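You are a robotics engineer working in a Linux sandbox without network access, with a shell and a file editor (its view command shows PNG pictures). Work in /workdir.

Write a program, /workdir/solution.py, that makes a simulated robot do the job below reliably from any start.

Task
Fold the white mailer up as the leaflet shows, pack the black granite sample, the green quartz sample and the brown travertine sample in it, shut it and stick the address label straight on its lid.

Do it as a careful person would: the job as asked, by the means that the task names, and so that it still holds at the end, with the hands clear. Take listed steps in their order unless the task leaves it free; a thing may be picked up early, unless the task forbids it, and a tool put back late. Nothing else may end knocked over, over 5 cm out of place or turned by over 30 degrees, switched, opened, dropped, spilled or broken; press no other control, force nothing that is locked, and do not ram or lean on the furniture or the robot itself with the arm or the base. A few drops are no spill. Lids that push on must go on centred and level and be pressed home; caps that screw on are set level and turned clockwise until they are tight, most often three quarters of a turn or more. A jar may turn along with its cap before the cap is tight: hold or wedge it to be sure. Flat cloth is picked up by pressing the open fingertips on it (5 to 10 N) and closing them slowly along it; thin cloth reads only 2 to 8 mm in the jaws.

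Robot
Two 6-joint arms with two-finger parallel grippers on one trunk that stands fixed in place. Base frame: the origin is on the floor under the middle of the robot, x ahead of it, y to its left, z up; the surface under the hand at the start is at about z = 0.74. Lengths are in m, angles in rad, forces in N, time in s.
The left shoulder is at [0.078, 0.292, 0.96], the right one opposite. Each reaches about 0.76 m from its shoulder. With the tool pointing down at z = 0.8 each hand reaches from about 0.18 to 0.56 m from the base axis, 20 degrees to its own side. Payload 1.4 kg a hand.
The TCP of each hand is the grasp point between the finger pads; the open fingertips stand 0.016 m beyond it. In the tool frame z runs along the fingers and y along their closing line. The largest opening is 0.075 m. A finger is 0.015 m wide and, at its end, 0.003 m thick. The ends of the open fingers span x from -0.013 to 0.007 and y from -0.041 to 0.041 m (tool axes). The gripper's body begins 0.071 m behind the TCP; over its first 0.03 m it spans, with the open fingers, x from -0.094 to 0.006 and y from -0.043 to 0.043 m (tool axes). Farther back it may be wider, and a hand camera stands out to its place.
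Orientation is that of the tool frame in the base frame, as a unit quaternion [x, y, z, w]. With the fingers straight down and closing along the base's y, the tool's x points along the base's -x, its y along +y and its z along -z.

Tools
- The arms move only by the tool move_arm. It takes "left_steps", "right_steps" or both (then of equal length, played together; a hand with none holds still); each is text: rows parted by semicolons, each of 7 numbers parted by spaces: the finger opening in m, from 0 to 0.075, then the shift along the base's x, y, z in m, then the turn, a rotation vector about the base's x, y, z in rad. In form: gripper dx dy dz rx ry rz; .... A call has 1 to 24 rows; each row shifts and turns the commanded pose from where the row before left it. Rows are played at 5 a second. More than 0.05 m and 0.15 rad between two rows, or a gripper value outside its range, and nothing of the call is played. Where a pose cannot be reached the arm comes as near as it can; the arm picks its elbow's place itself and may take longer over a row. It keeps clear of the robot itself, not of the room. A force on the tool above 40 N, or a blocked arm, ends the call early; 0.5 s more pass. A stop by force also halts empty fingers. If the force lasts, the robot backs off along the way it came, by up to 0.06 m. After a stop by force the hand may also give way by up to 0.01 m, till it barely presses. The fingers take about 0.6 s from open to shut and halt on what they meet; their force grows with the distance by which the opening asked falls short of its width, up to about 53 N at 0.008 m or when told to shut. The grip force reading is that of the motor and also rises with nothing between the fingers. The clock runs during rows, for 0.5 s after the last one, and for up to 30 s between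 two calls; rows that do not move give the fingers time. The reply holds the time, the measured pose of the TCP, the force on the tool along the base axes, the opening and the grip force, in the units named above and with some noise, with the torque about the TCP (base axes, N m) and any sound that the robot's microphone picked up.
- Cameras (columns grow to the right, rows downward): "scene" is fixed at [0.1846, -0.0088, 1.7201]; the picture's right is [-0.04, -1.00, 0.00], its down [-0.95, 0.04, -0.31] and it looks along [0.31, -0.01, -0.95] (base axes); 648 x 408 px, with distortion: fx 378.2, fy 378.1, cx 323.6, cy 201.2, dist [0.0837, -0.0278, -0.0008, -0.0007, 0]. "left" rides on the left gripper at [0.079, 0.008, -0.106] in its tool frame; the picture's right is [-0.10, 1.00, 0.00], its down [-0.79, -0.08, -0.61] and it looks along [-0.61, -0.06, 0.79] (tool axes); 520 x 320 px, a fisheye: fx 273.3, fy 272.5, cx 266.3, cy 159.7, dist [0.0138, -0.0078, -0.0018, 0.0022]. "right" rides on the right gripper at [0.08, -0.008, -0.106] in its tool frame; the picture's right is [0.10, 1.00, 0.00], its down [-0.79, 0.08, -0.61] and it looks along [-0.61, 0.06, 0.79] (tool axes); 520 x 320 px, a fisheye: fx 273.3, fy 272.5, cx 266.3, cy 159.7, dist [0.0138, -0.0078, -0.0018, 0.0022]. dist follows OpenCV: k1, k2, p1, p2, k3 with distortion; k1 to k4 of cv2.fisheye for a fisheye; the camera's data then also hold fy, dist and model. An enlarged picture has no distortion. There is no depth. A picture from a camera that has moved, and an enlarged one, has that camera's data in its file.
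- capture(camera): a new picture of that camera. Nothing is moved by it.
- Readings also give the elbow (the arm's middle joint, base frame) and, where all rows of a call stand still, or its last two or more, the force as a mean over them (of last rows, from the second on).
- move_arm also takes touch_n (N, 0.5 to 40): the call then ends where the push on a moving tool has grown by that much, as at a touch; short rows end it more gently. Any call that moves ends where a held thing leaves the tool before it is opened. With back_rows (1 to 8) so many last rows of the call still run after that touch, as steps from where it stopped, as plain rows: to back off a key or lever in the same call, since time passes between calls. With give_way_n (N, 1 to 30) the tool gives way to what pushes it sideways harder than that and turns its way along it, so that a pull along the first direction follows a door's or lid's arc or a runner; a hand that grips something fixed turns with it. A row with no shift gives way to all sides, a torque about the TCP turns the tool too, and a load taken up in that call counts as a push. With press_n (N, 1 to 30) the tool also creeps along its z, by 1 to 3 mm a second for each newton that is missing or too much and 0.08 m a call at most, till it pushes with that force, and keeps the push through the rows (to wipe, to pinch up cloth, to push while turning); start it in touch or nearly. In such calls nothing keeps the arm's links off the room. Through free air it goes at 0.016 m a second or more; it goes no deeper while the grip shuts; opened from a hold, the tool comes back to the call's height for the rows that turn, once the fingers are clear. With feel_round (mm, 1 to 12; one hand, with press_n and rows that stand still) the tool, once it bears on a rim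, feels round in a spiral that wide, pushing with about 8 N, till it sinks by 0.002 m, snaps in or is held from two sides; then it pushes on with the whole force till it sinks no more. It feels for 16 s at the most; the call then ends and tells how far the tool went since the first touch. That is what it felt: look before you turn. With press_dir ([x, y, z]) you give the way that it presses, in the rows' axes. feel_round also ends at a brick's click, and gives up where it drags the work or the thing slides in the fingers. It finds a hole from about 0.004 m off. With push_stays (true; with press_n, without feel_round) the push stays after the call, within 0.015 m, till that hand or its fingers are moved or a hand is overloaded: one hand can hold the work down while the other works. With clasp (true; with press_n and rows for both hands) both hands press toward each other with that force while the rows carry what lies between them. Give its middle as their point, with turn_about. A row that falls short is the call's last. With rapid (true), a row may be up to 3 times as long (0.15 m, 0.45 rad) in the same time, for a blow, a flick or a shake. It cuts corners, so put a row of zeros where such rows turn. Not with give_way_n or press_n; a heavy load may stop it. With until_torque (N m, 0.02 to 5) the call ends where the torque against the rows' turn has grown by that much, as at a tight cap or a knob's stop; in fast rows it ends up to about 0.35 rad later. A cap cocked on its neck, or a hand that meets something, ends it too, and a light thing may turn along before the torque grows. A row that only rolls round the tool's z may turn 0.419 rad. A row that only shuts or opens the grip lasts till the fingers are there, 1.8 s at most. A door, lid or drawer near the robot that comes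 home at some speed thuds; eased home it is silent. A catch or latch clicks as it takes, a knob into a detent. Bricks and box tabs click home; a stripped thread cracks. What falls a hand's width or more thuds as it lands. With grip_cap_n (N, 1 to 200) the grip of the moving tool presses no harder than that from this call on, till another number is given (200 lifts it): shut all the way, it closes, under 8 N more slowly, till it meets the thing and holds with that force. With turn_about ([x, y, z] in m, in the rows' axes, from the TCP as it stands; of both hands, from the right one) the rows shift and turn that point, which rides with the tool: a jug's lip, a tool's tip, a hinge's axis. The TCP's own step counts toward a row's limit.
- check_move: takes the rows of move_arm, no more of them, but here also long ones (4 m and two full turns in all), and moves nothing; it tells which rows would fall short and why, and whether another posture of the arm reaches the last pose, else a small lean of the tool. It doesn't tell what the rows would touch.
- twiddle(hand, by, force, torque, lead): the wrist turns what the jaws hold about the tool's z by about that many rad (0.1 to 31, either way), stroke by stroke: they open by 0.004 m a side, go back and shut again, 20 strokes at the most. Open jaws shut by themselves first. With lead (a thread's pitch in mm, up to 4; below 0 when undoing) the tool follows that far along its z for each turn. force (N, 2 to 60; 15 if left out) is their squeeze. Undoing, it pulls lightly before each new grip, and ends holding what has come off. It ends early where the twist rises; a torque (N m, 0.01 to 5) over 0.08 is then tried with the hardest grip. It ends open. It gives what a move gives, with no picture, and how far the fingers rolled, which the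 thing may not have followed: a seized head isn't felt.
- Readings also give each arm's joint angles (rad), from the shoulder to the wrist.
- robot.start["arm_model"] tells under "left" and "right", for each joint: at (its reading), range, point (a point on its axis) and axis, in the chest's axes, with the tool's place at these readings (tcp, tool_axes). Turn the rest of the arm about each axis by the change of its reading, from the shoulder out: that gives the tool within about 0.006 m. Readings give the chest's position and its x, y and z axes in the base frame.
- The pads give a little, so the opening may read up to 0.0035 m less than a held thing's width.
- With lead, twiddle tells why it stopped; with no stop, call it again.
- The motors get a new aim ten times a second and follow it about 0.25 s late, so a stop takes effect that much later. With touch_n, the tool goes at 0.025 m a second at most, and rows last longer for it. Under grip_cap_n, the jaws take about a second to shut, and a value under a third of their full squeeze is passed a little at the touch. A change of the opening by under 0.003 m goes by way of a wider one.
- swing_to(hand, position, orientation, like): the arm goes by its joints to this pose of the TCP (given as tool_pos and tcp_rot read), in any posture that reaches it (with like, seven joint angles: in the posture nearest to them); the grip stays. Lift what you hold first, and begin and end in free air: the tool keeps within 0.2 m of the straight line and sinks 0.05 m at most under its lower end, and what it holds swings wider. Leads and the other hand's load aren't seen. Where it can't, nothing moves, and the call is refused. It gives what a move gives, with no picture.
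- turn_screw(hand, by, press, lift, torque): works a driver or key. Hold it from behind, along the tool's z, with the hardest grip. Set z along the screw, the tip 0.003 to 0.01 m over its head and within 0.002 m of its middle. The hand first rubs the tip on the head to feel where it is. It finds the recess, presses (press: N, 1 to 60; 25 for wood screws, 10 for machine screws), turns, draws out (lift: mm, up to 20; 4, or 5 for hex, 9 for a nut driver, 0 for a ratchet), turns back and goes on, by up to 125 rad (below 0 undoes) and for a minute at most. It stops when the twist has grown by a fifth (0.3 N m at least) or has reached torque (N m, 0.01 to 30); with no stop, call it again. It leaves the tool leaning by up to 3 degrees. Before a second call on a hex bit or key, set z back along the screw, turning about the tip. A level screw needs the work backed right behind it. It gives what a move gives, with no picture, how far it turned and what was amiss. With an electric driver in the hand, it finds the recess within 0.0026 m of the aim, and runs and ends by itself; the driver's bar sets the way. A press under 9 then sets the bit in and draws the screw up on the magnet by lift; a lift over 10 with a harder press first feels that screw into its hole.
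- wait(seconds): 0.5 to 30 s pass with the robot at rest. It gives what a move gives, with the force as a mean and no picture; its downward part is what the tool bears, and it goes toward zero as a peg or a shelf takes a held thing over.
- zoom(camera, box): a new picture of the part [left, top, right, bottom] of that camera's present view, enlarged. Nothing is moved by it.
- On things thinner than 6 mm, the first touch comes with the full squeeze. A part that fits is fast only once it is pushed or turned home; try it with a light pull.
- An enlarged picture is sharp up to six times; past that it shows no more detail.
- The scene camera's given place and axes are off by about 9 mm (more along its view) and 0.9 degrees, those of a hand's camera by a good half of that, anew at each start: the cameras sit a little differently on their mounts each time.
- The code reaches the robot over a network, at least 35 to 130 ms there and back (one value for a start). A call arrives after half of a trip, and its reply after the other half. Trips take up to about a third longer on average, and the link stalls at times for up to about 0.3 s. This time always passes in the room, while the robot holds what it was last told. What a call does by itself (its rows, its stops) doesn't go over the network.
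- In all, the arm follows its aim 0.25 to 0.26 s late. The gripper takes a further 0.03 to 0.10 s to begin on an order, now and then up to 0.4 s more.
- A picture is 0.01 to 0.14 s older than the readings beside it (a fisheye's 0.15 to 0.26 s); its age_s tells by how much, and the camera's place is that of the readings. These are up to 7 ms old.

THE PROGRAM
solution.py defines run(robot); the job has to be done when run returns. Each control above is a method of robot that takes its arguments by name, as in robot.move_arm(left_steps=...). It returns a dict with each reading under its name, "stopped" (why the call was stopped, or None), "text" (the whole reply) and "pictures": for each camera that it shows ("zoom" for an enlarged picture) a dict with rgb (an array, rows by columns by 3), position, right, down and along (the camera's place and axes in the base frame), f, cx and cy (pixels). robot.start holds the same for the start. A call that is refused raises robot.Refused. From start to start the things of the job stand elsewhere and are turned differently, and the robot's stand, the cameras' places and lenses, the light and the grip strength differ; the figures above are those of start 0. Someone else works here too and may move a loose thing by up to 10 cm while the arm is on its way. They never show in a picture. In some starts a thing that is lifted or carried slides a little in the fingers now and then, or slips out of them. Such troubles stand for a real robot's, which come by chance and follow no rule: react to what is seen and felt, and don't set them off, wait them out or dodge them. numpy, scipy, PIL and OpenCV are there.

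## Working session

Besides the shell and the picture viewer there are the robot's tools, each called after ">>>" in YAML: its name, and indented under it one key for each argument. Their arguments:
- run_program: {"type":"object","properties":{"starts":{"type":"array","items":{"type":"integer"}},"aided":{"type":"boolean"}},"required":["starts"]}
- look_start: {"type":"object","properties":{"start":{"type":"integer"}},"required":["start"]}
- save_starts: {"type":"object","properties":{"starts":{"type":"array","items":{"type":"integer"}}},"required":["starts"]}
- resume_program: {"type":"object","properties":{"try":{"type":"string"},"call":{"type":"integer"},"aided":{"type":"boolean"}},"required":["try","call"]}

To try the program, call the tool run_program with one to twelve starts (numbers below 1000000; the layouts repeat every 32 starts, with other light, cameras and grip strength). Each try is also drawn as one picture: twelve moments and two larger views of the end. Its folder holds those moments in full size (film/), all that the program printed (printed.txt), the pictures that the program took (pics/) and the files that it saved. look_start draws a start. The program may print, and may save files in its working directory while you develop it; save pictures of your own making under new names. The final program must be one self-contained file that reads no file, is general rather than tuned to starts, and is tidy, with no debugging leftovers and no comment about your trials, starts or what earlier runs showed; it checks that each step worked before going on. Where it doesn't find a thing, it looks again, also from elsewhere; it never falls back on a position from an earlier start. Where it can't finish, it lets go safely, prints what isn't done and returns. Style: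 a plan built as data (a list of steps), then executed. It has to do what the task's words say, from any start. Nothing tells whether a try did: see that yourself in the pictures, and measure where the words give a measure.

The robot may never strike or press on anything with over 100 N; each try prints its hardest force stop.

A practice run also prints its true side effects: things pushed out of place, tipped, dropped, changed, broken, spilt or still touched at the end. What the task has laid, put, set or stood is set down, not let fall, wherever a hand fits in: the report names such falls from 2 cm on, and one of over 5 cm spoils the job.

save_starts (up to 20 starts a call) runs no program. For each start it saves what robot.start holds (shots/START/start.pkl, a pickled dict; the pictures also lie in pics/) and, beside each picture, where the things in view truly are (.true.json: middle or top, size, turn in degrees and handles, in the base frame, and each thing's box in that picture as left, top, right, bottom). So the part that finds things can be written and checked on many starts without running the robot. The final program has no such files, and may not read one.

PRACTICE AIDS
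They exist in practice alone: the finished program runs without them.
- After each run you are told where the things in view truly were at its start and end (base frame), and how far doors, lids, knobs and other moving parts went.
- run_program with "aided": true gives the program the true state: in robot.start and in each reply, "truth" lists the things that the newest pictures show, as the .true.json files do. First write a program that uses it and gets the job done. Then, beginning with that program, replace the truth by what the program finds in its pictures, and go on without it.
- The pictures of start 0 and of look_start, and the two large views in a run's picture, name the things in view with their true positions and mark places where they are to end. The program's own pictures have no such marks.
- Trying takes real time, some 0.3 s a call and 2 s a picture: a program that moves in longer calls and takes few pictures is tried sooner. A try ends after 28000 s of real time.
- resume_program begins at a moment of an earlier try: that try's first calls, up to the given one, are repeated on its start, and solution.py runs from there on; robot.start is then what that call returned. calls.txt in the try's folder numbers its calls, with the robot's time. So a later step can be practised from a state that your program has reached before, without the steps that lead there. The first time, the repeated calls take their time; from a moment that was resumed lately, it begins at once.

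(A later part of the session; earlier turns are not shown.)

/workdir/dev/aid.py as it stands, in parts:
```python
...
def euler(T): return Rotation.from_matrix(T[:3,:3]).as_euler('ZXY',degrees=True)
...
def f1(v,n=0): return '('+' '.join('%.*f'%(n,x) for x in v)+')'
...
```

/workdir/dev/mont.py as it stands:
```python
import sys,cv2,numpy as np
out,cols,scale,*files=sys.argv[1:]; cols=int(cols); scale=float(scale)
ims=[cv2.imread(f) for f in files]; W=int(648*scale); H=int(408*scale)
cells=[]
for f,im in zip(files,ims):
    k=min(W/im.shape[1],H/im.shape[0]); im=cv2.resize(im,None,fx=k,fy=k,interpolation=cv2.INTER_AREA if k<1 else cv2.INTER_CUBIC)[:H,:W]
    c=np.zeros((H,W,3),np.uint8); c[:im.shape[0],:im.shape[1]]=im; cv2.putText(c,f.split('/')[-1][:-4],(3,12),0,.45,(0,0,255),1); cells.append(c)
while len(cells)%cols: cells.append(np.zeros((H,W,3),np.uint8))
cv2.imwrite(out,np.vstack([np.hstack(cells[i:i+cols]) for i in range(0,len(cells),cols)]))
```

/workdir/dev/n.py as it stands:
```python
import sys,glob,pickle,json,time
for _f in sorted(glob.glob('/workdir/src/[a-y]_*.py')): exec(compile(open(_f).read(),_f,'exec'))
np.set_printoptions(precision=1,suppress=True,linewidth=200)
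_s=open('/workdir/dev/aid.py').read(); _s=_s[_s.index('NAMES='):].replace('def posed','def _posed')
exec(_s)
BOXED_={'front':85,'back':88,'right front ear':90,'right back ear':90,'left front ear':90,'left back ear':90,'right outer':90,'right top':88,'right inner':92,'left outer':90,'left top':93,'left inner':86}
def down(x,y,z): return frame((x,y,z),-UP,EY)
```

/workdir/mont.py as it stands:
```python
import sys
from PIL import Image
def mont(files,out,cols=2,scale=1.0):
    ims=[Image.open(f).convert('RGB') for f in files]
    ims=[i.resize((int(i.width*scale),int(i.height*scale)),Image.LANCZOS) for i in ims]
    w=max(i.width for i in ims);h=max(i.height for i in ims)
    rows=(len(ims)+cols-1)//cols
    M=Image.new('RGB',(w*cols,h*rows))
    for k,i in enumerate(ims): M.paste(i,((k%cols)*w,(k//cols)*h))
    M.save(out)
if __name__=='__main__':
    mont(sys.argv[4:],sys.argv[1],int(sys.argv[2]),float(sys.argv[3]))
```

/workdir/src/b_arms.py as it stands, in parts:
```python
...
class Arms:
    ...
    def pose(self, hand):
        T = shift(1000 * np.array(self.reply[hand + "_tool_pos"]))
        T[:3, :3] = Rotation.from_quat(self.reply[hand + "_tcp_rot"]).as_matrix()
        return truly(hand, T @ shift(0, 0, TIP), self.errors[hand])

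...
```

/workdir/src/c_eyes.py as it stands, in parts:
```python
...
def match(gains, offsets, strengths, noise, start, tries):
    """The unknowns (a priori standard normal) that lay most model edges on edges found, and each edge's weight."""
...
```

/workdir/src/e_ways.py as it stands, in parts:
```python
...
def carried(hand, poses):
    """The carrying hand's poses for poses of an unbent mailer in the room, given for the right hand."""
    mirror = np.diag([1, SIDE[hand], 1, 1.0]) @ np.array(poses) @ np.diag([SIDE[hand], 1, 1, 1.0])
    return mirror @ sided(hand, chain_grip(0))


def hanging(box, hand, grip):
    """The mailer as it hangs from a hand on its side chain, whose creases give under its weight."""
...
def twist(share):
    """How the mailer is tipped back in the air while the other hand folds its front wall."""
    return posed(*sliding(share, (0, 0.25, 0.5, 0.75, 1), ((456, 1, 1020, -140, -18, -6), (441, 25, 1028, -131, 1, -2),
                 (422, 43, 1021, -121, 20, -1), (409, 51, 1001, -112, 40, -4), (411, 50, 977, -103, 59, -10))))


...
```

```bash
cd /workdir; echo "## 34"; grep "start(\|TROUB" runs/095_start34/log.txt | cut -c1-150; python3 dev/bx.py 095 34 168 196 | cut -c1-170; echo "## 45"; grep "start(" runs/095_start45/log.txt | cut -c1-150; python3 dev/bx.py 095 45 236 256 | cut -c1-170
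```

```text
## 34
[57 78s]       (330 30 -90) start(350 0 -90)-4 twist(-20 -40 0)10 topple(310 -15 4)10 sides(375 150 -85)-4
[181 264s] TROUBLE the right hand has missed the front wall fold_ends:179 fold_front:136 grip:292
[200 290s] TROUBLE a sample is not in sight survey:149 find_stones:138 require:11
168 L(-202 -9 24) d(-18 3 0 5) F(-6 0 1) g60.1 | LT=10 LI=10 P=362 5 742 -88 0 0
170 L(-180 -10 40) d(-1 -3 -2 1) F(-2 2 -2) g59.8 | LO=8 LT=5 LI=4
171 L(-190 -9 24) d(-1 -1 -2 0) F(2 0 0) g24.8 |
172 L(-189 -10 24) d(-1 -1 -1 0) F(0 2 0) g2.2 | LT=9 LI=10
173 R(18 -12 92) d(0 -1 -8 0) F(-2 4 -2) g0 |
174 R(442 -87 178) d(-3 3 0 0) F(1 0 -1) g0 |
175 L(-143 -12 292) d(-4 -2 -4 1) F(1 0 -2) g2.2 | LO=-3 LT=-8 LI=-8 P=359 55 907 -89 0 45
176 L(-155 30 320) d(-3 0 -8 2) F(0 1 1) g2.2 | LO=-8 LT=-14 LI=-16 P=381 -39 957 -44 -19 46
177 L(-154 27 328) d(-1 1 0 0) F(-1 1 -3) g2.2 | LI=-18 P=382 -40 964 -45 -19 46
178 R(78 -148 276) d(1 -3 1 1) F(1 0 0) g59.5 |
179 R(77 -145 276) d(0 0 1 0) F(2 1 2) g59.5 |
180 R(71 -79 252) d(-1 0 -1 0) F(-1 -2 0) g59.5 |
181 R(71 -79 252) d(-1 0 -1 0) F(0 0 -1) g0 |
181 TROUBLE the right hand has missed the front wall fold_ends:179 fold_front:136 grip:292
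181 L(-154 27 328) d(0 0 1 0) F(0 0 -1) g2.2 R(71 -79 252) d(-1 0 -1 0) F(0 0 -1) g0 |
183 R(211 -354 180) d(1 1 1 0) F(-1 -1 1) g0 | P=382 -40 966 -45 -19 46
184 L(-130 -77 280) d(-1 -1 6 1) F(4 -2 -2) g2.2 | LO=4 LT=2 LI=-4 P=422 204 900 -95 29 45
185 L(-188 -11 44) d(0 0 8 2) F(1 -2 2) g2.2 | back=3 lid=3 LO=8 LT=7 LI=6 P=370 152 750 -90 -1 4
186 L(-189 -12 24) d(0 0 -1 0) F(-2 2 0) g2.2 | back=5 LO=6 LT=9 LI=10 P=371 150 742 -90 0 0
187 L(-192 -9 24) d(0 0 -2 0) F(-1 0 -2) g30.1 | back=2 LO=2 LT=2 LI=2 P=367 147 748 -90 1 3
188 L(-243 -11 44) d(-1 2 -6 1) F(-2 3 -2) g30.1 | P=367 147 745 -90 2 0
189 L(-241 -13 118) d(0 -1 -1 0) F(-2 1 -1) g30.1 |
191 look l 0.88  (367 147 -90) err (-8 -1 0) front:-2 back:+2 0.3s
192 L(-294 -87 178) d(-1 0 -1 0) F(-1 2 0) g30.1 |
193 look  0.98  (367 147 -90) err (-8 -2 0) back:+4 flap:-5? 0.1s
193 == 30 survey
194 look  0.98  (367 147 -90) err (-9 -2 0) back:+5 flap:-5? 0.1s
## 45
[57 83s]       (330 60 -84) start(330 60 -84)0 twist(20 0 0)11 topple(325 60 4)9 sides(375 -75 -95)-1
236 R(59 34 24) d(2 -2 -1 0) F(1 1 0) g0 | front=71 back=66 LBE=80 LFE=79 RBE=139 RFE=81 P=378 -69 742 -96 0 0
238 R(111 32 20) d(1 0 0 0) F(0 -1 0) g0 | RBE=82
239 R(163 30 100) d(0 -2 -1 1) F(2 0 -2) g0 |
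241 look r 0.80  (378 -69 -96) err (-3 -4 -0)  1.5s
242 == 50 raise_side right
243 R(229 -18 66) d(1 3 2 1) F(0 0 1) g60.2 |
245 look r 0.75  (378 -69 -96) err (-4 -4 -0)  0.3s
246 R(228 -23 64) d(-1 0 0 0) F(1 0 1) g60.2 |
247 R(229 -22 18) d(0 0 2 0) F(0 -2 1) g60.2 |
248 R(229 -24 14) d(0 -1 -1 0) F(0 1 -2) g60.2 |
249 R(194 -24 26) d(1 -2 -3 1) F(0 -2 -1) g60.2 | RT=-2 RI=-2
250 R(188 -6 24) d(-1 0 -1 0) F(1 -1 1) g60.2 |
251 R(228 -23 62) d(-1 -1 -1 0) F(0 -3 1) g60.2 |
253 look r 0.76  (378 -69 -96) err (-4 -4 -0)  0.3s
254 R(230 -22 64) d(1 0 0 0) F(0 0 1) g60.2 |
255 R(230 -21 16) d(2 1 1 0) F(0 0 2) g60.2 |
256 R(229 -24 14) d(0 -1 -1 0) F(0 2 -2) g60.2 |
```

```bash
cd /workdir/dev; cat > q1.py <<'E'
from n import *
import re
for st in (32,33,34,35,39,40,41,43,45,46):
    lines=open(f'/workdir/runs/095_start{st}/log.txt').read().split('\n')
    best=None
    for i,l in enumerate(lines):
        m=re.match(r'\[(\d+) \d+s\]\s+([LR]) \((.*?)\) d \((.*?)\) F \((.*?)\) g(.*)',l)
        if m and float(m[3].split()[2])>900 and 1<float(m[6])<3.5 and 'front=' not in lines[i+1][:200].replace('front=2','').replace('front=3',''):
            T=re.match(r'\[(\d+) \d+s\]\s+T\s+\((.*?)\) \((.*?)\) ?(.*)',lines[i+1])
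            if T and float(T[2].split()[2])>940 and 'front=7' not in T[4]: print(st,m[1],m[2],m[3],'|',T[2],'|',T[3],T[4])
for hand in SIDE:
    g=carried(hand,twist(0)); b=hanging(FLAT,hand,g); print(hand,f1(g[:3,3]),f1(b.pose[:3,3]),f1(euler(b.pose)),{k:round(v) for k,v in b.angles.items() if v})
E
python3 q1.py | cut -c1-150 | awk '{c[$1]++; if(c[$1]<=3) print}'
```

```text
32 111 R 332 -126 1065 | 444 3 982 | -140 -19 -34 RO=-5 RT=-10 RI=-11
32 112 R 332 -128 1069 | 443 3 987 | -140 -19 -33 RO=-5 RT=-11 RI=-11
32 116 L 416 106 994 | 446 3 991 | -140 -19 -32 RO=-6 RT=-10 RI=-10
33 97 L 332 129 1063 | 454 3 979 | -40 -18 34 LO=-5 LT=-11 LI=-11
33 98 L 333 128 1070 | 455 0 988 | -41 -18 33 LO=-5 LT=-11 LI=-11
33 102 R 415 -105 996 | 457 -0 991 | -41 -18 32 LO=-5 LT=-10 LI=-11
34 176 L 290 90 1062 | 381 -39 957 | -44 -19 46 LO=-8 LT=-14 LI=-16
34 177 L 292 88 1069 | 382 -40 964 | -45 -19 46 LO=-8 LT=-14 LI=-18
35 97 R 333 -128 1065 | 448 4 982 | -139 -18 -33 RO=-5 RT=-10 RI=-11
35 98 R 333 -129 1068 | 448 4 987 | -138 -18 -33 RO=-5 RT=-11 RI=-11
35 102 L 418 104 996 | 451 5 992 | -138 -18 -31 RO=-7 RT=-10 RI=-10
39 152 R 332 -167 1066 | 444 -37 985 | -140 -18 -33 RO=-5 RT=-10 RI=-11
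39 153 R 332 -167 1069 | 444 -37 989 | -139 -18 -33 RO=-5 RT=-11 RI=-11
39 157 L 417 67 999 | 448 -37 995 | -140 -18 -32 RO=-7 RT=-9 RI=-9
40 156 L 334 128 1065 | 453 3 983 | -39 -19 34 LO=-5 LT=-10 LI=-11
40 157 L 332 127 1069 | 452 2 990 | -40 -18 33 LO=-5 LT=-11 LI=-11
40 161 R 417 -105 996 | 455 2 993 | -40 -18 32 LO=-5 LT=-10 LI=-10
41 136 R 332 -87 1064 | 447 37 982 | -140 -18 -33 RO=-5 RT=-11 RI=-11
41 137 R 333 -88 1068 | 447 37 986 | -140 -18 -33 RO=-5 RT=-11 RI=-11
41 141 L 417 145 994 | 450 37 991 | -140 -18 -31 RO=-6 RT=-10 RI=-10
43 148 R 332 -130 1065 | 446 -2 981 | -139 -19 -33 RO=-5 RT=-10 RI=-11
43 149 R 332 -127 1069 | 447 0 985 | -139 -18 -33 RO=-5 RT=-11 RI=-11
43 153 L 417 106 996 | 451 1 992 | -139 -18 -31 RO=-6 RT=-10 RI=-10
45 146 R 331 -127 1065 | 447 4 983 | -140 -18 -33 RO=-5 RT=-11 RI=-11
45 147 R 332 -127 1068 | 448 3 986 | -140 -17 -34 RO=-5 RT=-11 RI=-11
45 151 L 417 103 994 | 451 4 991 | -140 -17 -32 RO=-5 RT=-10 RI=-10
46 134 R 332 -89 1062 | 454 41 979 | -139 -19 -33 RO=-5 RT=-10 RI=-11
46 135 R 332 -88 1069 | 452 43 985 | -139 -18 -34 RO=-5 RT=-11 RI=-12
46 139 L 417 146 996 | 456 44 993 | -139 -18 -31 RO=-7 RT=-9 RI=-10
left (312 128 1039) (428 -3 961) (-40 -18 32) {'left outer': -6, 'left top': -10, 'left inner': -10}
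right (312 -128 1039) (429 3 961) (-140 -18 -32) {'right outer': -6, 'right top': -10, 'right inner': -10}
```

```bash
cd /workdir; echo "## 32"; python3 dev/bx.py 095 32 272 300 | cut -c1-170; grep -n "green\|stone" runs/095_start32/log.txt | head; python3 dev/bx.py 095 45 210 222 | cut -c1-150 | head -0; grep "look r\|look l" runs/095_start45/log.txt | tail -4 | cut -c1-200
```

```text
## 32
272 == 60 spread_ears left
273 L(-107 -6 104) d(0 -2 3 1) F(1 -2 0) g28.1 | front=88 back=86 flap=2 LBE=82 LFE=82 RO=90 RT=90 RI=90 RBE=90 RFE=90 P=413 60 742 -86 0 0
275 look l 0.67  (413 60 -86) err (-3 -4 0)  0.3s
276 L(-105 -3 100) d(1 1 -1 1) F(-1 0 2) g28.1 |
277 L(-44 -3 38) d(-3 1 -2 1) F(-4 -1 1) g69.7 | front=86 LBE=155 LFE=161
279 L(-95 -3 38) d(1 1 -3 0) F(0 1 -1) g37.4 | LBE=92 LFE=96
281 L(-96 -3 106) d(0 1 -6 0) F(1 1 -1) g37.4 |
282 == 61 raise_side left
283 L(-220 -26 66) d(-1 -2 3 1) F(0 -3 0) g60.3 |
285 look l 0.64  (414 61 -86) err (-3 -5 0) RO:+6 0.3s
286 L(-219 -22 62) d(0 1 0 0) F(0 -4 1) g60.3 |
287 L(-220 -23 16) d(0 0 0 0) F(0 0 2) g60.3 |
288 L(-219 -24 14) d(0 -1 -2 0) F(0 2 -1) g60.3 |
289 L(-186 -27 26) d(-2 0 -2 0) F(0 0 -5) g60.3 | P=415 61 742 -87 0 0
290 L(-179 -11 28) d(1 1 2 0) F(0 2 -1) g60.3 |
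291 L(-220 -25 62) d(-1 1 -1 0) F(0 -3 0) g60.3 |
293 look l 0.64  (416 61 -86) err (-4 -4 0) RO:+8 RT:-5 0.3s
294 L(-219 -23 66) d(0 0 -1 0) F(0 -1 -1) g60.3 |
295 L(-219 -27 22) d(2 -1 2 0) F(0 0 0) g60.3 |
296 L(-220 -27 18) d(0 -1 -1 0) F(0 0 1) g60.3 |
297 L(-187 -23 28) d(-3 -1 -5 0) F(0 1 -1) g60.3 | LO=-2
298 L(-182 -7 28) d(-2 0 -1 0) F(0 -2 1) g60.3 | P=417 61 744 -86 1 1
299 L(-219 -24 66) d(-1 0 -1 0) F(1 -2 0) g60.3 |
23:[57 74s] table (313 -405) (1027 315) leaflet 812 carrier right stones (-14 50 -6)
25:[57 74s] == 32 clear_stones
28:[59 82s] stone black left True (381 249) err(-3 -2 0)
55:[73 100s] stone green left True (551 274) err(-1 -1 0)
[290 508s] look r 0.77  (379 -71 -96) front=71 back=65 LBE=80 LFE=79 RBE=82 RFE=81 | err (-4 -3 -0) RT:+5 RI:-5 0.3s
[298 521s] look r 0.75  (379 -71 -96) front=71 back=65 LBE=80 LFE=79 RBE=82 RFE=81 | err (-4 -4 -0) RT:+6 RI:-5 0.3s
[306 535s] look r 0.76  (379 -71 -96) front=71 back=65 LBE=80 LFE=79 RT=-2 RI=-2 RBE=82 RFE=81 | err (-4 -4 -0) RT:+6 RI:-5 0.3s
[314 549s] look r 0.76  (379 -72 -96) front=71 back=65 LBE=80 LFE=79 RT=-2 RI=-2 RBE=82 RFE=81 | err (-4 -4 -0) RT:+6 RI:-5 0.3s
```

```bash
cd /workdir; python3 dev/bx.py 095 39 249 259 | cut -c1-150; python3 dev/bx.py 095 39 324 336 | cut -c1-150; sed -n 25,70p runs/095_start32/log.txt | grep -v "   T " | cut -c1-140; grep -h "table (" runs/095_start45/log.txt; grep "stone" runs/095_start45/log.txt | head
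```

```text
249 R(227 -19 66) d(0 -1 3 0) F(0 -3 1) g60.5 | front=69 back=65 LBE=83 LFE=79 RBE=82 RFE=85 P=377 92 742 -89 0 0
251 look r 0.81  (377 92 -89) err (1 -2 -0)  0.3s
252 R(227 -20 62) d(1 -1 -1 0) F(0 3 0) g60.5 |
253 R(228 -22 16) d(1 -2 1 0) F(0 0 1) g60.5 |
254 R(226 -19 14) d(0 0 0 0) F(1 -2 1) g60.5 |
255 R(226 -19 2) d(0 0 0 0) F(0 -1 1) g60.5 |
256 R(206 -19 24) d(16 1 -3 4) F(4 0 0) g60.5 | RO=4 RT=6 RI=6
257 R(204 0 22) d(18 4 -2 5) F(6 0 1) g60.9 | RO=2 RT=9 RI=9
258 R(188 0 50) d(3 -1 -6 1) F(1 -5 1) g60.5 | RO=11
259 R(42 -12 116) d(5 3 -6 1) F(5 -2 0) g60.5 | RO=92 RT=6 RI=5 RBE=95 RFE=96
324 L(-220 -15 64) d(4 0 -1 1) F(0 -1 0) g59.8 | front=87 back=87 LBE=91 LFE=95 RO=90 RT=91 RI=89 RBE=90 RFE=90 P=380 91 742 -84 0 0
326 look l 0.61  (380 92 -85) err (0 -2 -0)  0.3s
327 L(-223 -20 64) d(-1 0 1 0) F(0 -2 0) g59.8 |
328 L(-224 -20 18) d(-1 0 3 0) F(1 0 1) g59.8 |
329 L(-222 -21 14) d(1 -1 -1 0) F(-1 2 -1) g59.8 |
330 L(-222 -21 2) d(0 0 0 0) F(-1 2 0) g59.8 |
331 L(-203 -19 26) d(-14 0 -2 3) F(-5 0 0) g60.2 | LO=3 LT=8 LI=8 P=380 89 742 -85 0 0
332 L(-203 2 24) d(-17 4 0 5) F(-6 3 3) g60.5 | LT=13 LI=13
333 L(-193 -5 46) d(-8 1 -9 2) F(-2 -3 2) g60.2 | LO=7 LT=8 LI=7 P=382 88 742 -86 0 0
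334 L(-62 -15 126) d(-3 1 -3 0) F(-2 -2 0) g59.8 | LT=6 LI=5 P=380 89 742 -85 0 0
336 L(-158 -16 96) d(-2 -1 -2 0) F(0 -2 1) g59.8 | LO=43
[57 74s] == 32 clear_stones
[58 82s]     L (384 261 813) d (1 1 1 -0 0 0) F (-3 0 0) g70.0
[59 82s] stone black left True (381 249) err(-3 -2 0)
[60 83s]     L (383 253 767) d (1 1 1 -0 0 -0) F (1 0 0) g70.0
[61 84s]     L (382 253 761) d (0 0 -1 -0 0 -0) F (0 -1 0) g70.0
[62 86s]     L (380 251 741) d (0 0 0 -0 -0 -0) F (2 -0 -0) g70.0
[63 86s]     L (380 252 743) d (0 1 0 -0 -0 0) F (2 0 -2) g70.0
[64 88s]     L (381 253 743) d (1 2 -0 0 -0 0) F (0 0 0) g44.5
[65 89s]     L (380 266 813) d (1 3 -2 0 -0 0) F (1 -0 -3) g44.5
[66 92s]     L (616 239 812) d (-4 1 1 -0 0 -0) F (-6 0 -1) g44.5
[67 93s]     L (627 236 754) d (-5 0 -0 -0 1 -0) F (-4 1 0) g44.5
[68 94s]     L (633 236 752) d (1 0 0 0 -0 0) F (4 1 -2) g44.5
[69 95s]     L (631 236 748) d (0 0 0 0 0 0) F (4 0 -2) g44.5
[70 96s]     L (635 236 750) d (4 -0 2 -0 -1 0) F (1 0 -1) g56.6
[71 98s]     L (625 237 816) d (5 -1 5 -0 -1 0) F (4 -1 -0) g56.6
[72 100s]     L (539 276 812) d (-1 -0 0 0 0 0) F (-3 0 0) g69.4
[73 100s] stone green left True (551 274) err(-1 -1 0)
[74 101s]     L (548 275 767) d (-0 0 1 0 0 0) F (-4 -0 0) g69.4
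[75 102s]     L (549 275 762) d (0 -0 -0 -0 -0 -0) F (-0 -1 0) g69.4
[76 104s]     L (549 275 741) d (0 0 0 -0 0 0) F (-1 -0 1) g69.4
[77 104s]     L (549 274 741) d (0 -1 -2 0 -0 -0) F (0 -1 -0) g69.4
[78 106s]     L (549 275 741) d (0 -1 -2 -0 -0 -0) F (0 1 -1) g44.5
[79 107s]     L (536 282 808) d (-2 -0 -6 0 1 0) F (1 -0 -2) g44.5
[80 109s]     L (416 274 815) d (1 1 3 0 0 -0) F (3 -1 -2) g44.5
[81 110s]     L (428 274 759) d (-0 2 5 0 -0 -0) F (-0 0 0) g44.5
[57 83s] table (214 -249) (931 471) leaflet 714 carrier right stones (6 42 5)
[57 83s] table (214 -249) (931 471) leaflet 714 carrier right stones (6 42 5)
[57 83s] == 32 clear_stones
```

View /workdir/runs/095_start32/film.png

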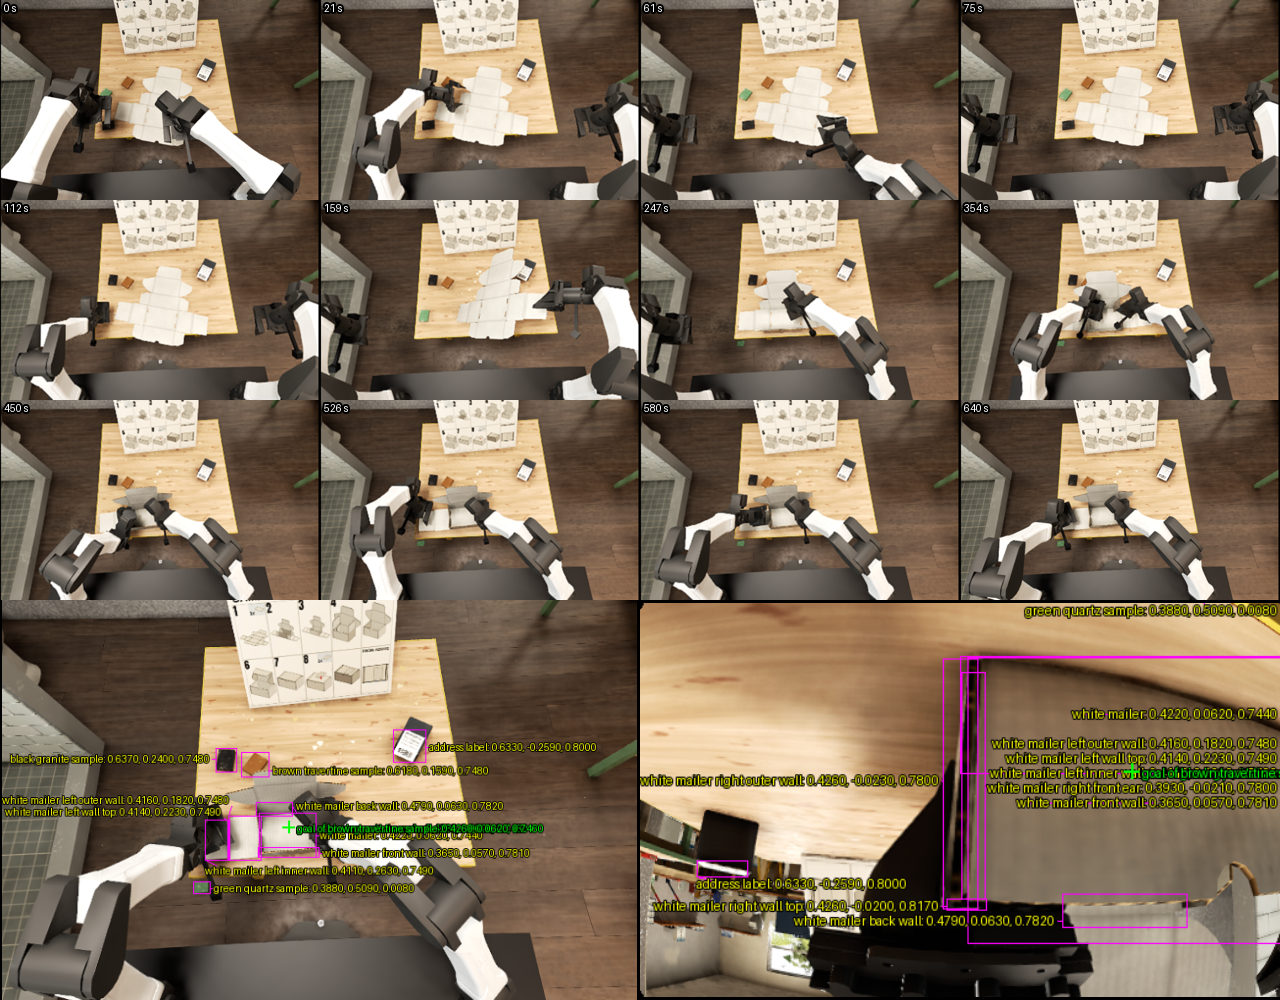

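```bash
cd /workdir; for a in "43 60 66" "46 59 65" "37 72 77"; do set -- $a; echo "## $1"; awk -v a=$2 -v b=$3 '{n=substr($1,2)+0; if(n>=a&&n<=b) print}' runs/095_start$1/log.txt | grep -v "   T " | cut -c1-120| head -12; grep "stone" runs/095_start$1/log.txt | grep -v "==\|TROU\|table" | head -3; done; echo "## 38"; python3 dev/bx.py 095 38 88 99 | cut -c1-170
```

```text
## 43
[60 81s]     L (429 297 812) d (0 0 0 0 0 -0) F (3 0 1) g69.8
[61 81s] stone black left True (444 300) err(1 1 -1)
[62 82s]     L (441 300 766) d (-0 -1 -0 0 0 -0) F (0 0 1) g69.8
[63 83s]     L (441 301 762) d (1 -0 0 0 0 -0) F (-2 -1 0) g69.8
[64 85s]     L (440 301 741) d (0 0 0 0 -0 -0) F (0 -0 1) g69.8
[65 86s]     L (441 301 741) d (0 -0 -2 0 -0 0) F (-0 0 -1) g69.8
[66 87s]     L (441 301 742) d (1 -0 -1 -0 -0 0) F (1 -0 -1) g0.0
[66 87s] TROUBLE the left hand has missed the black granite sample clear_stones:116 park_stone:106 pick_stone:64 grip:29
[66 87s]     L (441 301 742) d (1 -0 -1 -0 -0 0) F (1 -0 -1) g0.0
[66 87s]     R (281 -439 918) d (1 0 -1 -0 -0 0) F (-1 0 0) g74.9
[61 81s] stone black left True (444 300) err(1 1 -1)
[76 101s] stone black left True (519 312) err(5 -1 0)
[90 118s] stone green left True (370 222) err(-2 -1 1)
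## 46
[59 83s]     L (354 162 812) d (-1 1 -0 0 0 -0) F (0 -1 2) g69.9
[60 83s] stone black left True (365 165) err(-10 -1 0)
[61 85s]     L (361 165 766) d (-2 1 -0 0 0 -0) F (0 0 1) g69.9
[62 85s]     L (362 164 762) d (-1 -0 -0 0 0 0) F (-2 0 0) g69.9
[63 87s]     L (363 165 741) d (0 0 0 0 -0 0) F (0 -2 0) g69.9
[64 88s]     L (363 165 742) d (0 0 -1 -0 0 0) F (-0 -0 -1) g69.9
[65 90s]     L (363 165 742) d (0 -0 -0 0 -0 -0) F (0 -1 1) g0.0
[65 90s] TROUBLE the left hand has missed the black granite sample clear_stones:116 park_stone:106 pick_stone:64 grip:29
[65 90s]     L (363 165 742) d (0 -0 -0 0 -0 -0) F (0 -1 1) g0.0
[65 90s]     R (281 -441 920) d (1 -0 0 -0 -0 -1) F (0 0 -0) g74.9
[60 83s] stone black left True (365 165) err(-10 -1 0)
[75 103s] stone black left True (416 239) err(-9 -2 0)
[89 120s] stone green left True (499 258) err(-6 -4 0)
## 37
[73 109s]     R (406 220 806) d (-0 -0 -1 -0 -0 -0) F (4 4 -1) g74.9
[74 109s] stone green right True (408 254) err(-5 -0 -3)
[75 110s]     R (405 237 767) d (-1 -2 1 -0 0 0) F (-4 -6 1) g74.9
[76 111s]     R (406 239 763) d (0 0 1 0 0 -0) F (-3 -4 0) g74.9
[77 112s]     R (407 239 755) d (0 0 0 -0 0 0) F (0 -0 -0) g74.9
[77 112s] TROUBLE a finger has come down on the green quartz sample clear_stones:116 park_stone:106 pick_stone:62 requir
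[77 112s]     L (282 441 921) d (2 1 1 0 -0 -0) F (0 0 1) g71.4
[77 112s]     R (407 239 755) d (0 0 0 -0 0 0) F (0 -0 -0) g74.9
[58 81s] stone black left True (322 245) err(-7 -3 1)
[74 109s] stone green right True (408 254) err(-5 -0 -3)
[89 134s] stone green right True (409 255) err(-4 1 -3)
## 38
90 look lr 0.97  (320 8 -87) err (6 -3 -1)  0.5s
91 L(-97 5 18) d(0 -2 4 0) F(-1 -1 1) g0 | P=320 8 742 -87 0 0
92 L(-98 6 12) d(0 -1 -1 0) F(0 0 1) g0 |
93 L(-97 5 2) d(0 0 0 0) F(1 2 1) g0 |
94 L(-97 5 0) d(0 0 -1 0) F(-3 -2 12) g0 |
95 R(222 2 14) d(0 -1 1 0) F(0 0 1) g0 |
96 R(222 3 14) d(0 0 0 0) F(1 -2 1) g0 |
97 R(222 3 2) d(0 0 0 0) F(0 2 0) g0 |
98 R(221 2 2) d(0 -1 0 0) F(1 1 3) g0 |
99 L(-94 3 2) d(0 0 0 0) F(1 0 0) g0 R(221 -1 2) d(0 0 0 0) F(0 2 0) g0 | P=324 3 742 -87 0 0
99 TROUBLE stopped in row 4 (left hand): the force on the tool passed its limit at 40 N (the readings are from after the  slide_blank:61 <genexpr>:61 sli
99 L(-94 3 2) d(0 0 0 0) F(1 0 0) g0 R(221 -1 2) d(0 0 0 0) F(0 2 0) g0 |
```

```bash
cd /workdir; grep -v "^\[[0-9 s]*\]   " runs/095_start34/log.txt | grep -v " ck " | sed -n '20,60p' | cut -c1-130 | grep -v "look"; python3 dev/bx.py 095 34 158 169 | cut -c1-130; ls runs/095_start34/pics | tail -3; python3 mont.py /tmp/m.png 2 1 runs/095_start34/pics/000_scene.png runs/095_start34/pics/$(ls runs/095_start34/pics | grep scene.png | tail -1)
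```

```text
[57 78s] == 31 choose_places
[57 78s] table (172 -297) (874 423) leaflet 644 carrier left stones (-14 -10 -8)
[57 78s] == 32 clear_stones
[59 91s] stone black left True (259 346) err(-12 4 -1)
[73 112s] stone green left True (486 335) err(-9 3 0)
[87 133s] stone brown left True (355 358) err(-10 1 1)
[100 153s] == 33 slide_blank
[151 210s] == 34 fold_ends
[181 264s] TROUBLE the right hand has missed the front wall fold_ends:179 fold_front:136 grip:292
[193 284s] == 30 survey
[200 290s] TROUBLE a sample is not in sight survey:149 find_stones:138 require:11
158 R(17 -10 2) d(0 0 0 0) F(0 -1 0) g0 | P=362 5 742 -88 0 0
159 R(17 -11 0) d(0 -1 -2 0) F(5 -4 20) g0 |
160 L(-223 -27 64) d(1 0 1 0) F(-1 -2 0) g59.5 |
162 look l 0.94  (362 5 -88) err (-9 -1 0)  0.3s
163 L(-224 -27 62) d(0 0 0 0) F(0 -1 0) g59.5 |
164 L(-223 -28 14) d(1 0 0 0) F(-1 -2 1) g59.5 |
165 L(-223 -27 14) d(0 0 0 0) F(0 -2 0) g59.5 |
166 L(-224 -28 2) d(0 0 0 0) F(0 2 1) g59.5 |
167 L(-204 -28 26) d(-17 0 -1 4) F(-4 1 0) g60.1 | LO=3 LT=8 LI=8
168 L(-202 -9 24) d(-18 3 0 5) F(-6 0 1) g60.1 | LT=10 LI=10
229_scene.png
230_scene.json
230_scene.png
```

View /tmp/m.png

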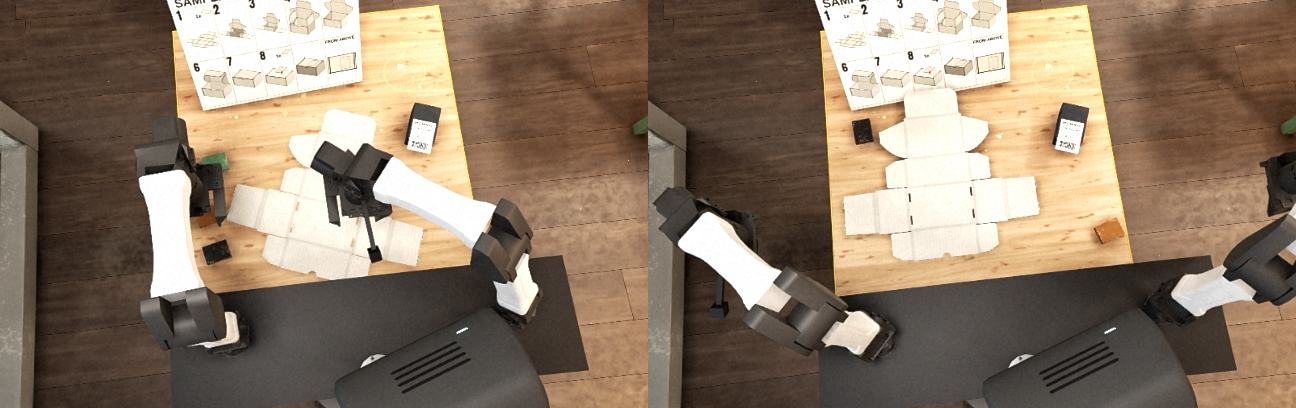

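```bash
cd /workdir/dev; cat dry.py; cat lays.py | head -30; ls ../shots
```

```text
from lays import *
import n as N, traceback, inspect
PROF=np.array([[0,-6,2.5],[10,-17,5],[20,-27,7],[35,-42,13],[50,-62,21],[58,-88,25],[70,-94,28]],float)
def _fp():
    out=[]
    for d in np.arange(0,70.1,3.5):
        xb=np.interp(d,PROF[:,0],PROF[:,1]); t=np.interp(d,PROF[:,0],PROF[:,2])
        for x in np.linspace(xb,6,max(2,int((6-xb)/6)+1)): out+=[[x,0,-d],[x,t,-d]]
    return np.array(out)
def _bx(x,y,z,step=8):
    P=np.stack(np.meshgrid(*[np.linspace(*r,max(2,int((r[1]-r[0])/step)+1)) for r in (x,y,z)]),-1).reshape(-1,3)
    return P[np.any([np.isclose(P[:,i],r[0])|np.isclose(P[:,i],r[1]) for i,r in enumerate((x,y,z))],0)]
FP=_fp(); BODY=np.vstack([_bx((-94,6),(-43,43),(-117,-87)),_bx((-14,80),(-13,13),(-140,-130)),_bx((72,100),(-21,21),(-144,-118))])
def hpts(g): f=FP+[0,g/2,0]; return np.vstack([f,f*[1,-1,1],BODY])
def card_clear(box,P,skip=()):
    best=(99,'',0)
    for n,p in PANELS.items():
        if n in skip: continue
        Q=apply(inverse(box.panel(n)),P); c=np.array(p[3],float); s=np.roll(c,-1,0)-c; nr=np.c_[s[:,1],-s[:,0]]/np.linalg.norm(s,axis=1)[:,None]
        d=np.hypot(np.maximum((Q[:,:2]@nr.T-(c*nr).sum(1)).max(1),0),np.maximum(np.abs(Q[:,2])-1.5,0)); i=d.argmin()
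        if d[i]<best[0]: best=(d[i],sh(n),i)
    return best
def path_clear(box,poses,g,skip=(),n=8):
    H=hpts(g); best=(99,'',[0])
    for A,B in zip(poses,poses[1:] if len(poses)>1 else poses):
        for t in np.linspace(0,1,n):
            d,w,i=card_clear(box,apply(blend(A,B,t),H),skip)
            if d<best[0]: best=(d,w,H[i])
    return best
class Fake:
    Refused=RuntimeError
    def __init__(s,job): s.job=job; s.T={h:REST[h]@shift(0,0,-TIP) for h in SIDE}; s.g={h:75. for h in SIDE}; s.t=0; s.rec=[]; s.n=0
    def rep(s,stop=None):
        d={'stopped':stop,'text':'click','time_s':s.t}
        for h in SIDE: d.update({h+'_tool_pos':s.T[h][:3,3]/1000,h+'_tcp_rot':Rotation.from_matrix(s.T[h][:3,:3]).as_quat(),h+'_opening':max(s.g[h],2.2)/1000,h+'_wrist_force':[0,0,0]})
        return d
    def wait(s,seconds): s.t+=seconds; return s.rep()
    def move_arm(s,**k):
        rows={h:np.array([[float(x) for x in r.split()] for r in k[h+'_steps'].split(';')]) for h in SIDE if h+'_steps' in k}; job=s.job; s.n+=1
        fr=[f for f in inspect.stack(0) if '/src/' in f.filename and not f.filename.endswith(('b_arms.py','f_job.py'))]
        via='travel' if any(f.function=='travel' for f in inspect.stack(0)) else ''
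        where='%s:%d'%(fr[0].function,fr[0].lineno) if fr else 'x'; n=len(next(iter(rows.values()))); s.t+=n*.2+.6
        if 'touch_n' in k:
            for h in rows: rows[h]=rows[h][:1].copy(); rows[h][0,1:4]=unit(rows[h][0,1:4])*(.007 if 'side' in where else .022 if 'pick' in where else .012)
            n=1
        res={h:dict(spare=99,card=(99,''),thing=99,arm=99,chest=99) for h in rows}; tree=cKDTree(job.table.points())
        for i in range(n):
            for h in rows:
                r=rows[h][i]; assert np.linalg.norm(r[1:4])<=.05 and np.linalg.norm(r[4:])<=.15 and 0<=r[0]<=.075,(where,r)
                s.g[h]=r[0]*1000; s.T[h]=nudge(np.r_[r[1:4]*1000,np.degrees(r[4:])],s.T[h][:3,3])@s.T[h]
            B={h:balls_at(h,joints_for(h,s.T[h]@shift(0,0,TIP))[0],s.g[h]) for h in SIDE}
            for h in rows:
                T=s.T[h]@shift(0,0,TIP); R_=res[h]; P=apply(T,hpts(s.g[h]))
                R_['spare']=min(R_['spare'],joints_for(h,T)[1]); R_['card']=min(R_['card'],card_clear(job.box,P)[:2]) if s.card and not job.arms.carrying else R_['card']
                R_['thing']=min(R_['thing'],tree.query(P[::3])[0].min(),(tree.query(B[h][-14:])[0]-RADII[-14:]).min()); R_['chest']=min(R_['chest'],np.maximum(P[:,0]-CHEST_X,P[:,2]-CHEST_Z).min())
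                R_['arm']=min(R_['arm'],(np.linalg.norm(B[L][:,None]-B[R],axis=-1)-RADII-RADII[:,None]).min())
        for h in rows: s.rec.append((s.step,where+via[:1],h,res[h]))
        return s.rep('touch' if 'touch_n' in k else None)
def _look(s,*h,**k): s.box=s.box.at(lying(*s.box.pose[:2,3],yaw_of(s.box.pose))); s.changed={}; s.support=1; return True
Eyes.look=_look; Table.see_stone=lambda *a:True; Table.see_label=lambda *a:True; Table.label_waits=lambda *a:False; Table.find_stones=lambda *a:True
Arms.grip=lambda s,h,*a: s.jaws(h,0)
for _n in PATCH if 'PATCH' in globals() else ['get_under']:
    exec(compile('\n'*(inspect.getsourcelines(getattr(N,_n))[1]-1)+inspect.getsource(getattr(N,_n)).replace('] > 4:','] > -4:'),'/workdir/src/i_fold.py','exec'),N.__dict__)
def dry(k,card=True,upto=None):
    job=layout(k); r=Fake(job); r.card=card; job.arms.robot=job.eyes.robot=r; bad=None
    for i,(f,*a) in [(i*10+j,x) for i,p in enumerate(PLAN) for j,x in enumerate(p[2])][4:upto]:
        r.step=i
        try: f(job,*a)
        except Exception as e: bad=(i,repr(e),['%s:%d'%(f.name,f.lineno) for f in traceback.extract_tb(e.__traceback__)[1:]]); break
    return job,r,bad
if __name__=='__main__':
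    card=sys.argv[1]=='c'
    for k in map(int,sys.argv[2:]):
        t0=time.time(); job,r,bad=dry(k,card); print('==',k,job.carrier[0],job.tucker[0],'calls',r.n,'t %.0f'%r.t,'cpu %.0f'%(time.time()-t0),bad or '')
        agg={}
        for st,w,h,x in r.rec:
            fl=[('%s%.0f'%(n,x[n])) for n,lim in (('spare',3),('thing',6),('arm',12),('chest',0)) if x[n]<lim and not (n=='thing' and ('stone' in w or 'label' in w))]+(['%s%.0f'%x['card'][::-1]] if x['card'][0]<5 else [])
            if fl: agg.setdefault(st,{})[w.replace('_','')+h[0].upper()]=','.join(fl)
        for st in agg: print('  ',st,*['%s=%s'%x for x in agg[st].items()])
import sys; sys.path.insert(0,'/workdir/dev')
from n import *
class Shots:
    def __init__(s,k): s.start=pickle.load(open(f'/workdir/shots/{k}/start.pkl','rb'))
    def capture(s,camera): return s.start
    def zoom(s,camera,box): return {'pictures':{'zoom':s.start['pictures']['scene']}}
def layout(k):
    r=Shots(k); job=Job(r); e=job.eyes; T={t['name']:t for t in json.load(open(f'/workdir/shots/{k}/pics/000_scene.true.json'))['things']}
    for h in SIDE:
        f=f'/workdir/shots/{k}/pics/000_{h}.true.json'; T={**{t['name']:t for t in json.load(open(f))['things']},**T}
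    P=lambda n,z=TABLE: lying(*(1000*np.array(T[n]['centre'][:2])),T[n]['yaw'],z)
    try: d=pickle.load(open(f'/tmp/lay{k}.pkl','rb'))
    except Exception:
        e.search(np.arange(0,360,5)); e.learn([e.take(around=e.box.points())]); G=P('white mailer',741.5)@inverse(e.box.pose); t=Table(e)
        d=dict(low=t.low+G[:2,3]*0+(P('white mailer')-e.box.pose)[:2,3],high=t.high+(P('white mailer')-e.box.pose)[:2,3],leaflet=apply(G,t.leaflet),wood=t.wood); pickle.dump(d,open(f'/tmp/lay{k}.pkl','wb'))
    t=Table.__new__(Table); t.__dict__.update(d); t.eyes=e; t.stones={n:P(n) for n in STONES}; t.label=P('address label',800); t.feeder=t.label@shift(0,36,-60)
    e.box=Mailer(P('white mailer',741.5)); job.table=t
    for h in SIDE:
        X=REST[h]@shift(0,0,-TIP); job.arms.reply[h+'_tool_pos']=X[:3,3]/1000; job.arms.reply[h+'_tcp_rot']=Rotation.from_matrix(X[:3,:3]).as_quat()
    job.arms.unload(L,R)
    return job
0
1
10
11
12
13
14
15
2
3
4
5
6
7
8
9
```

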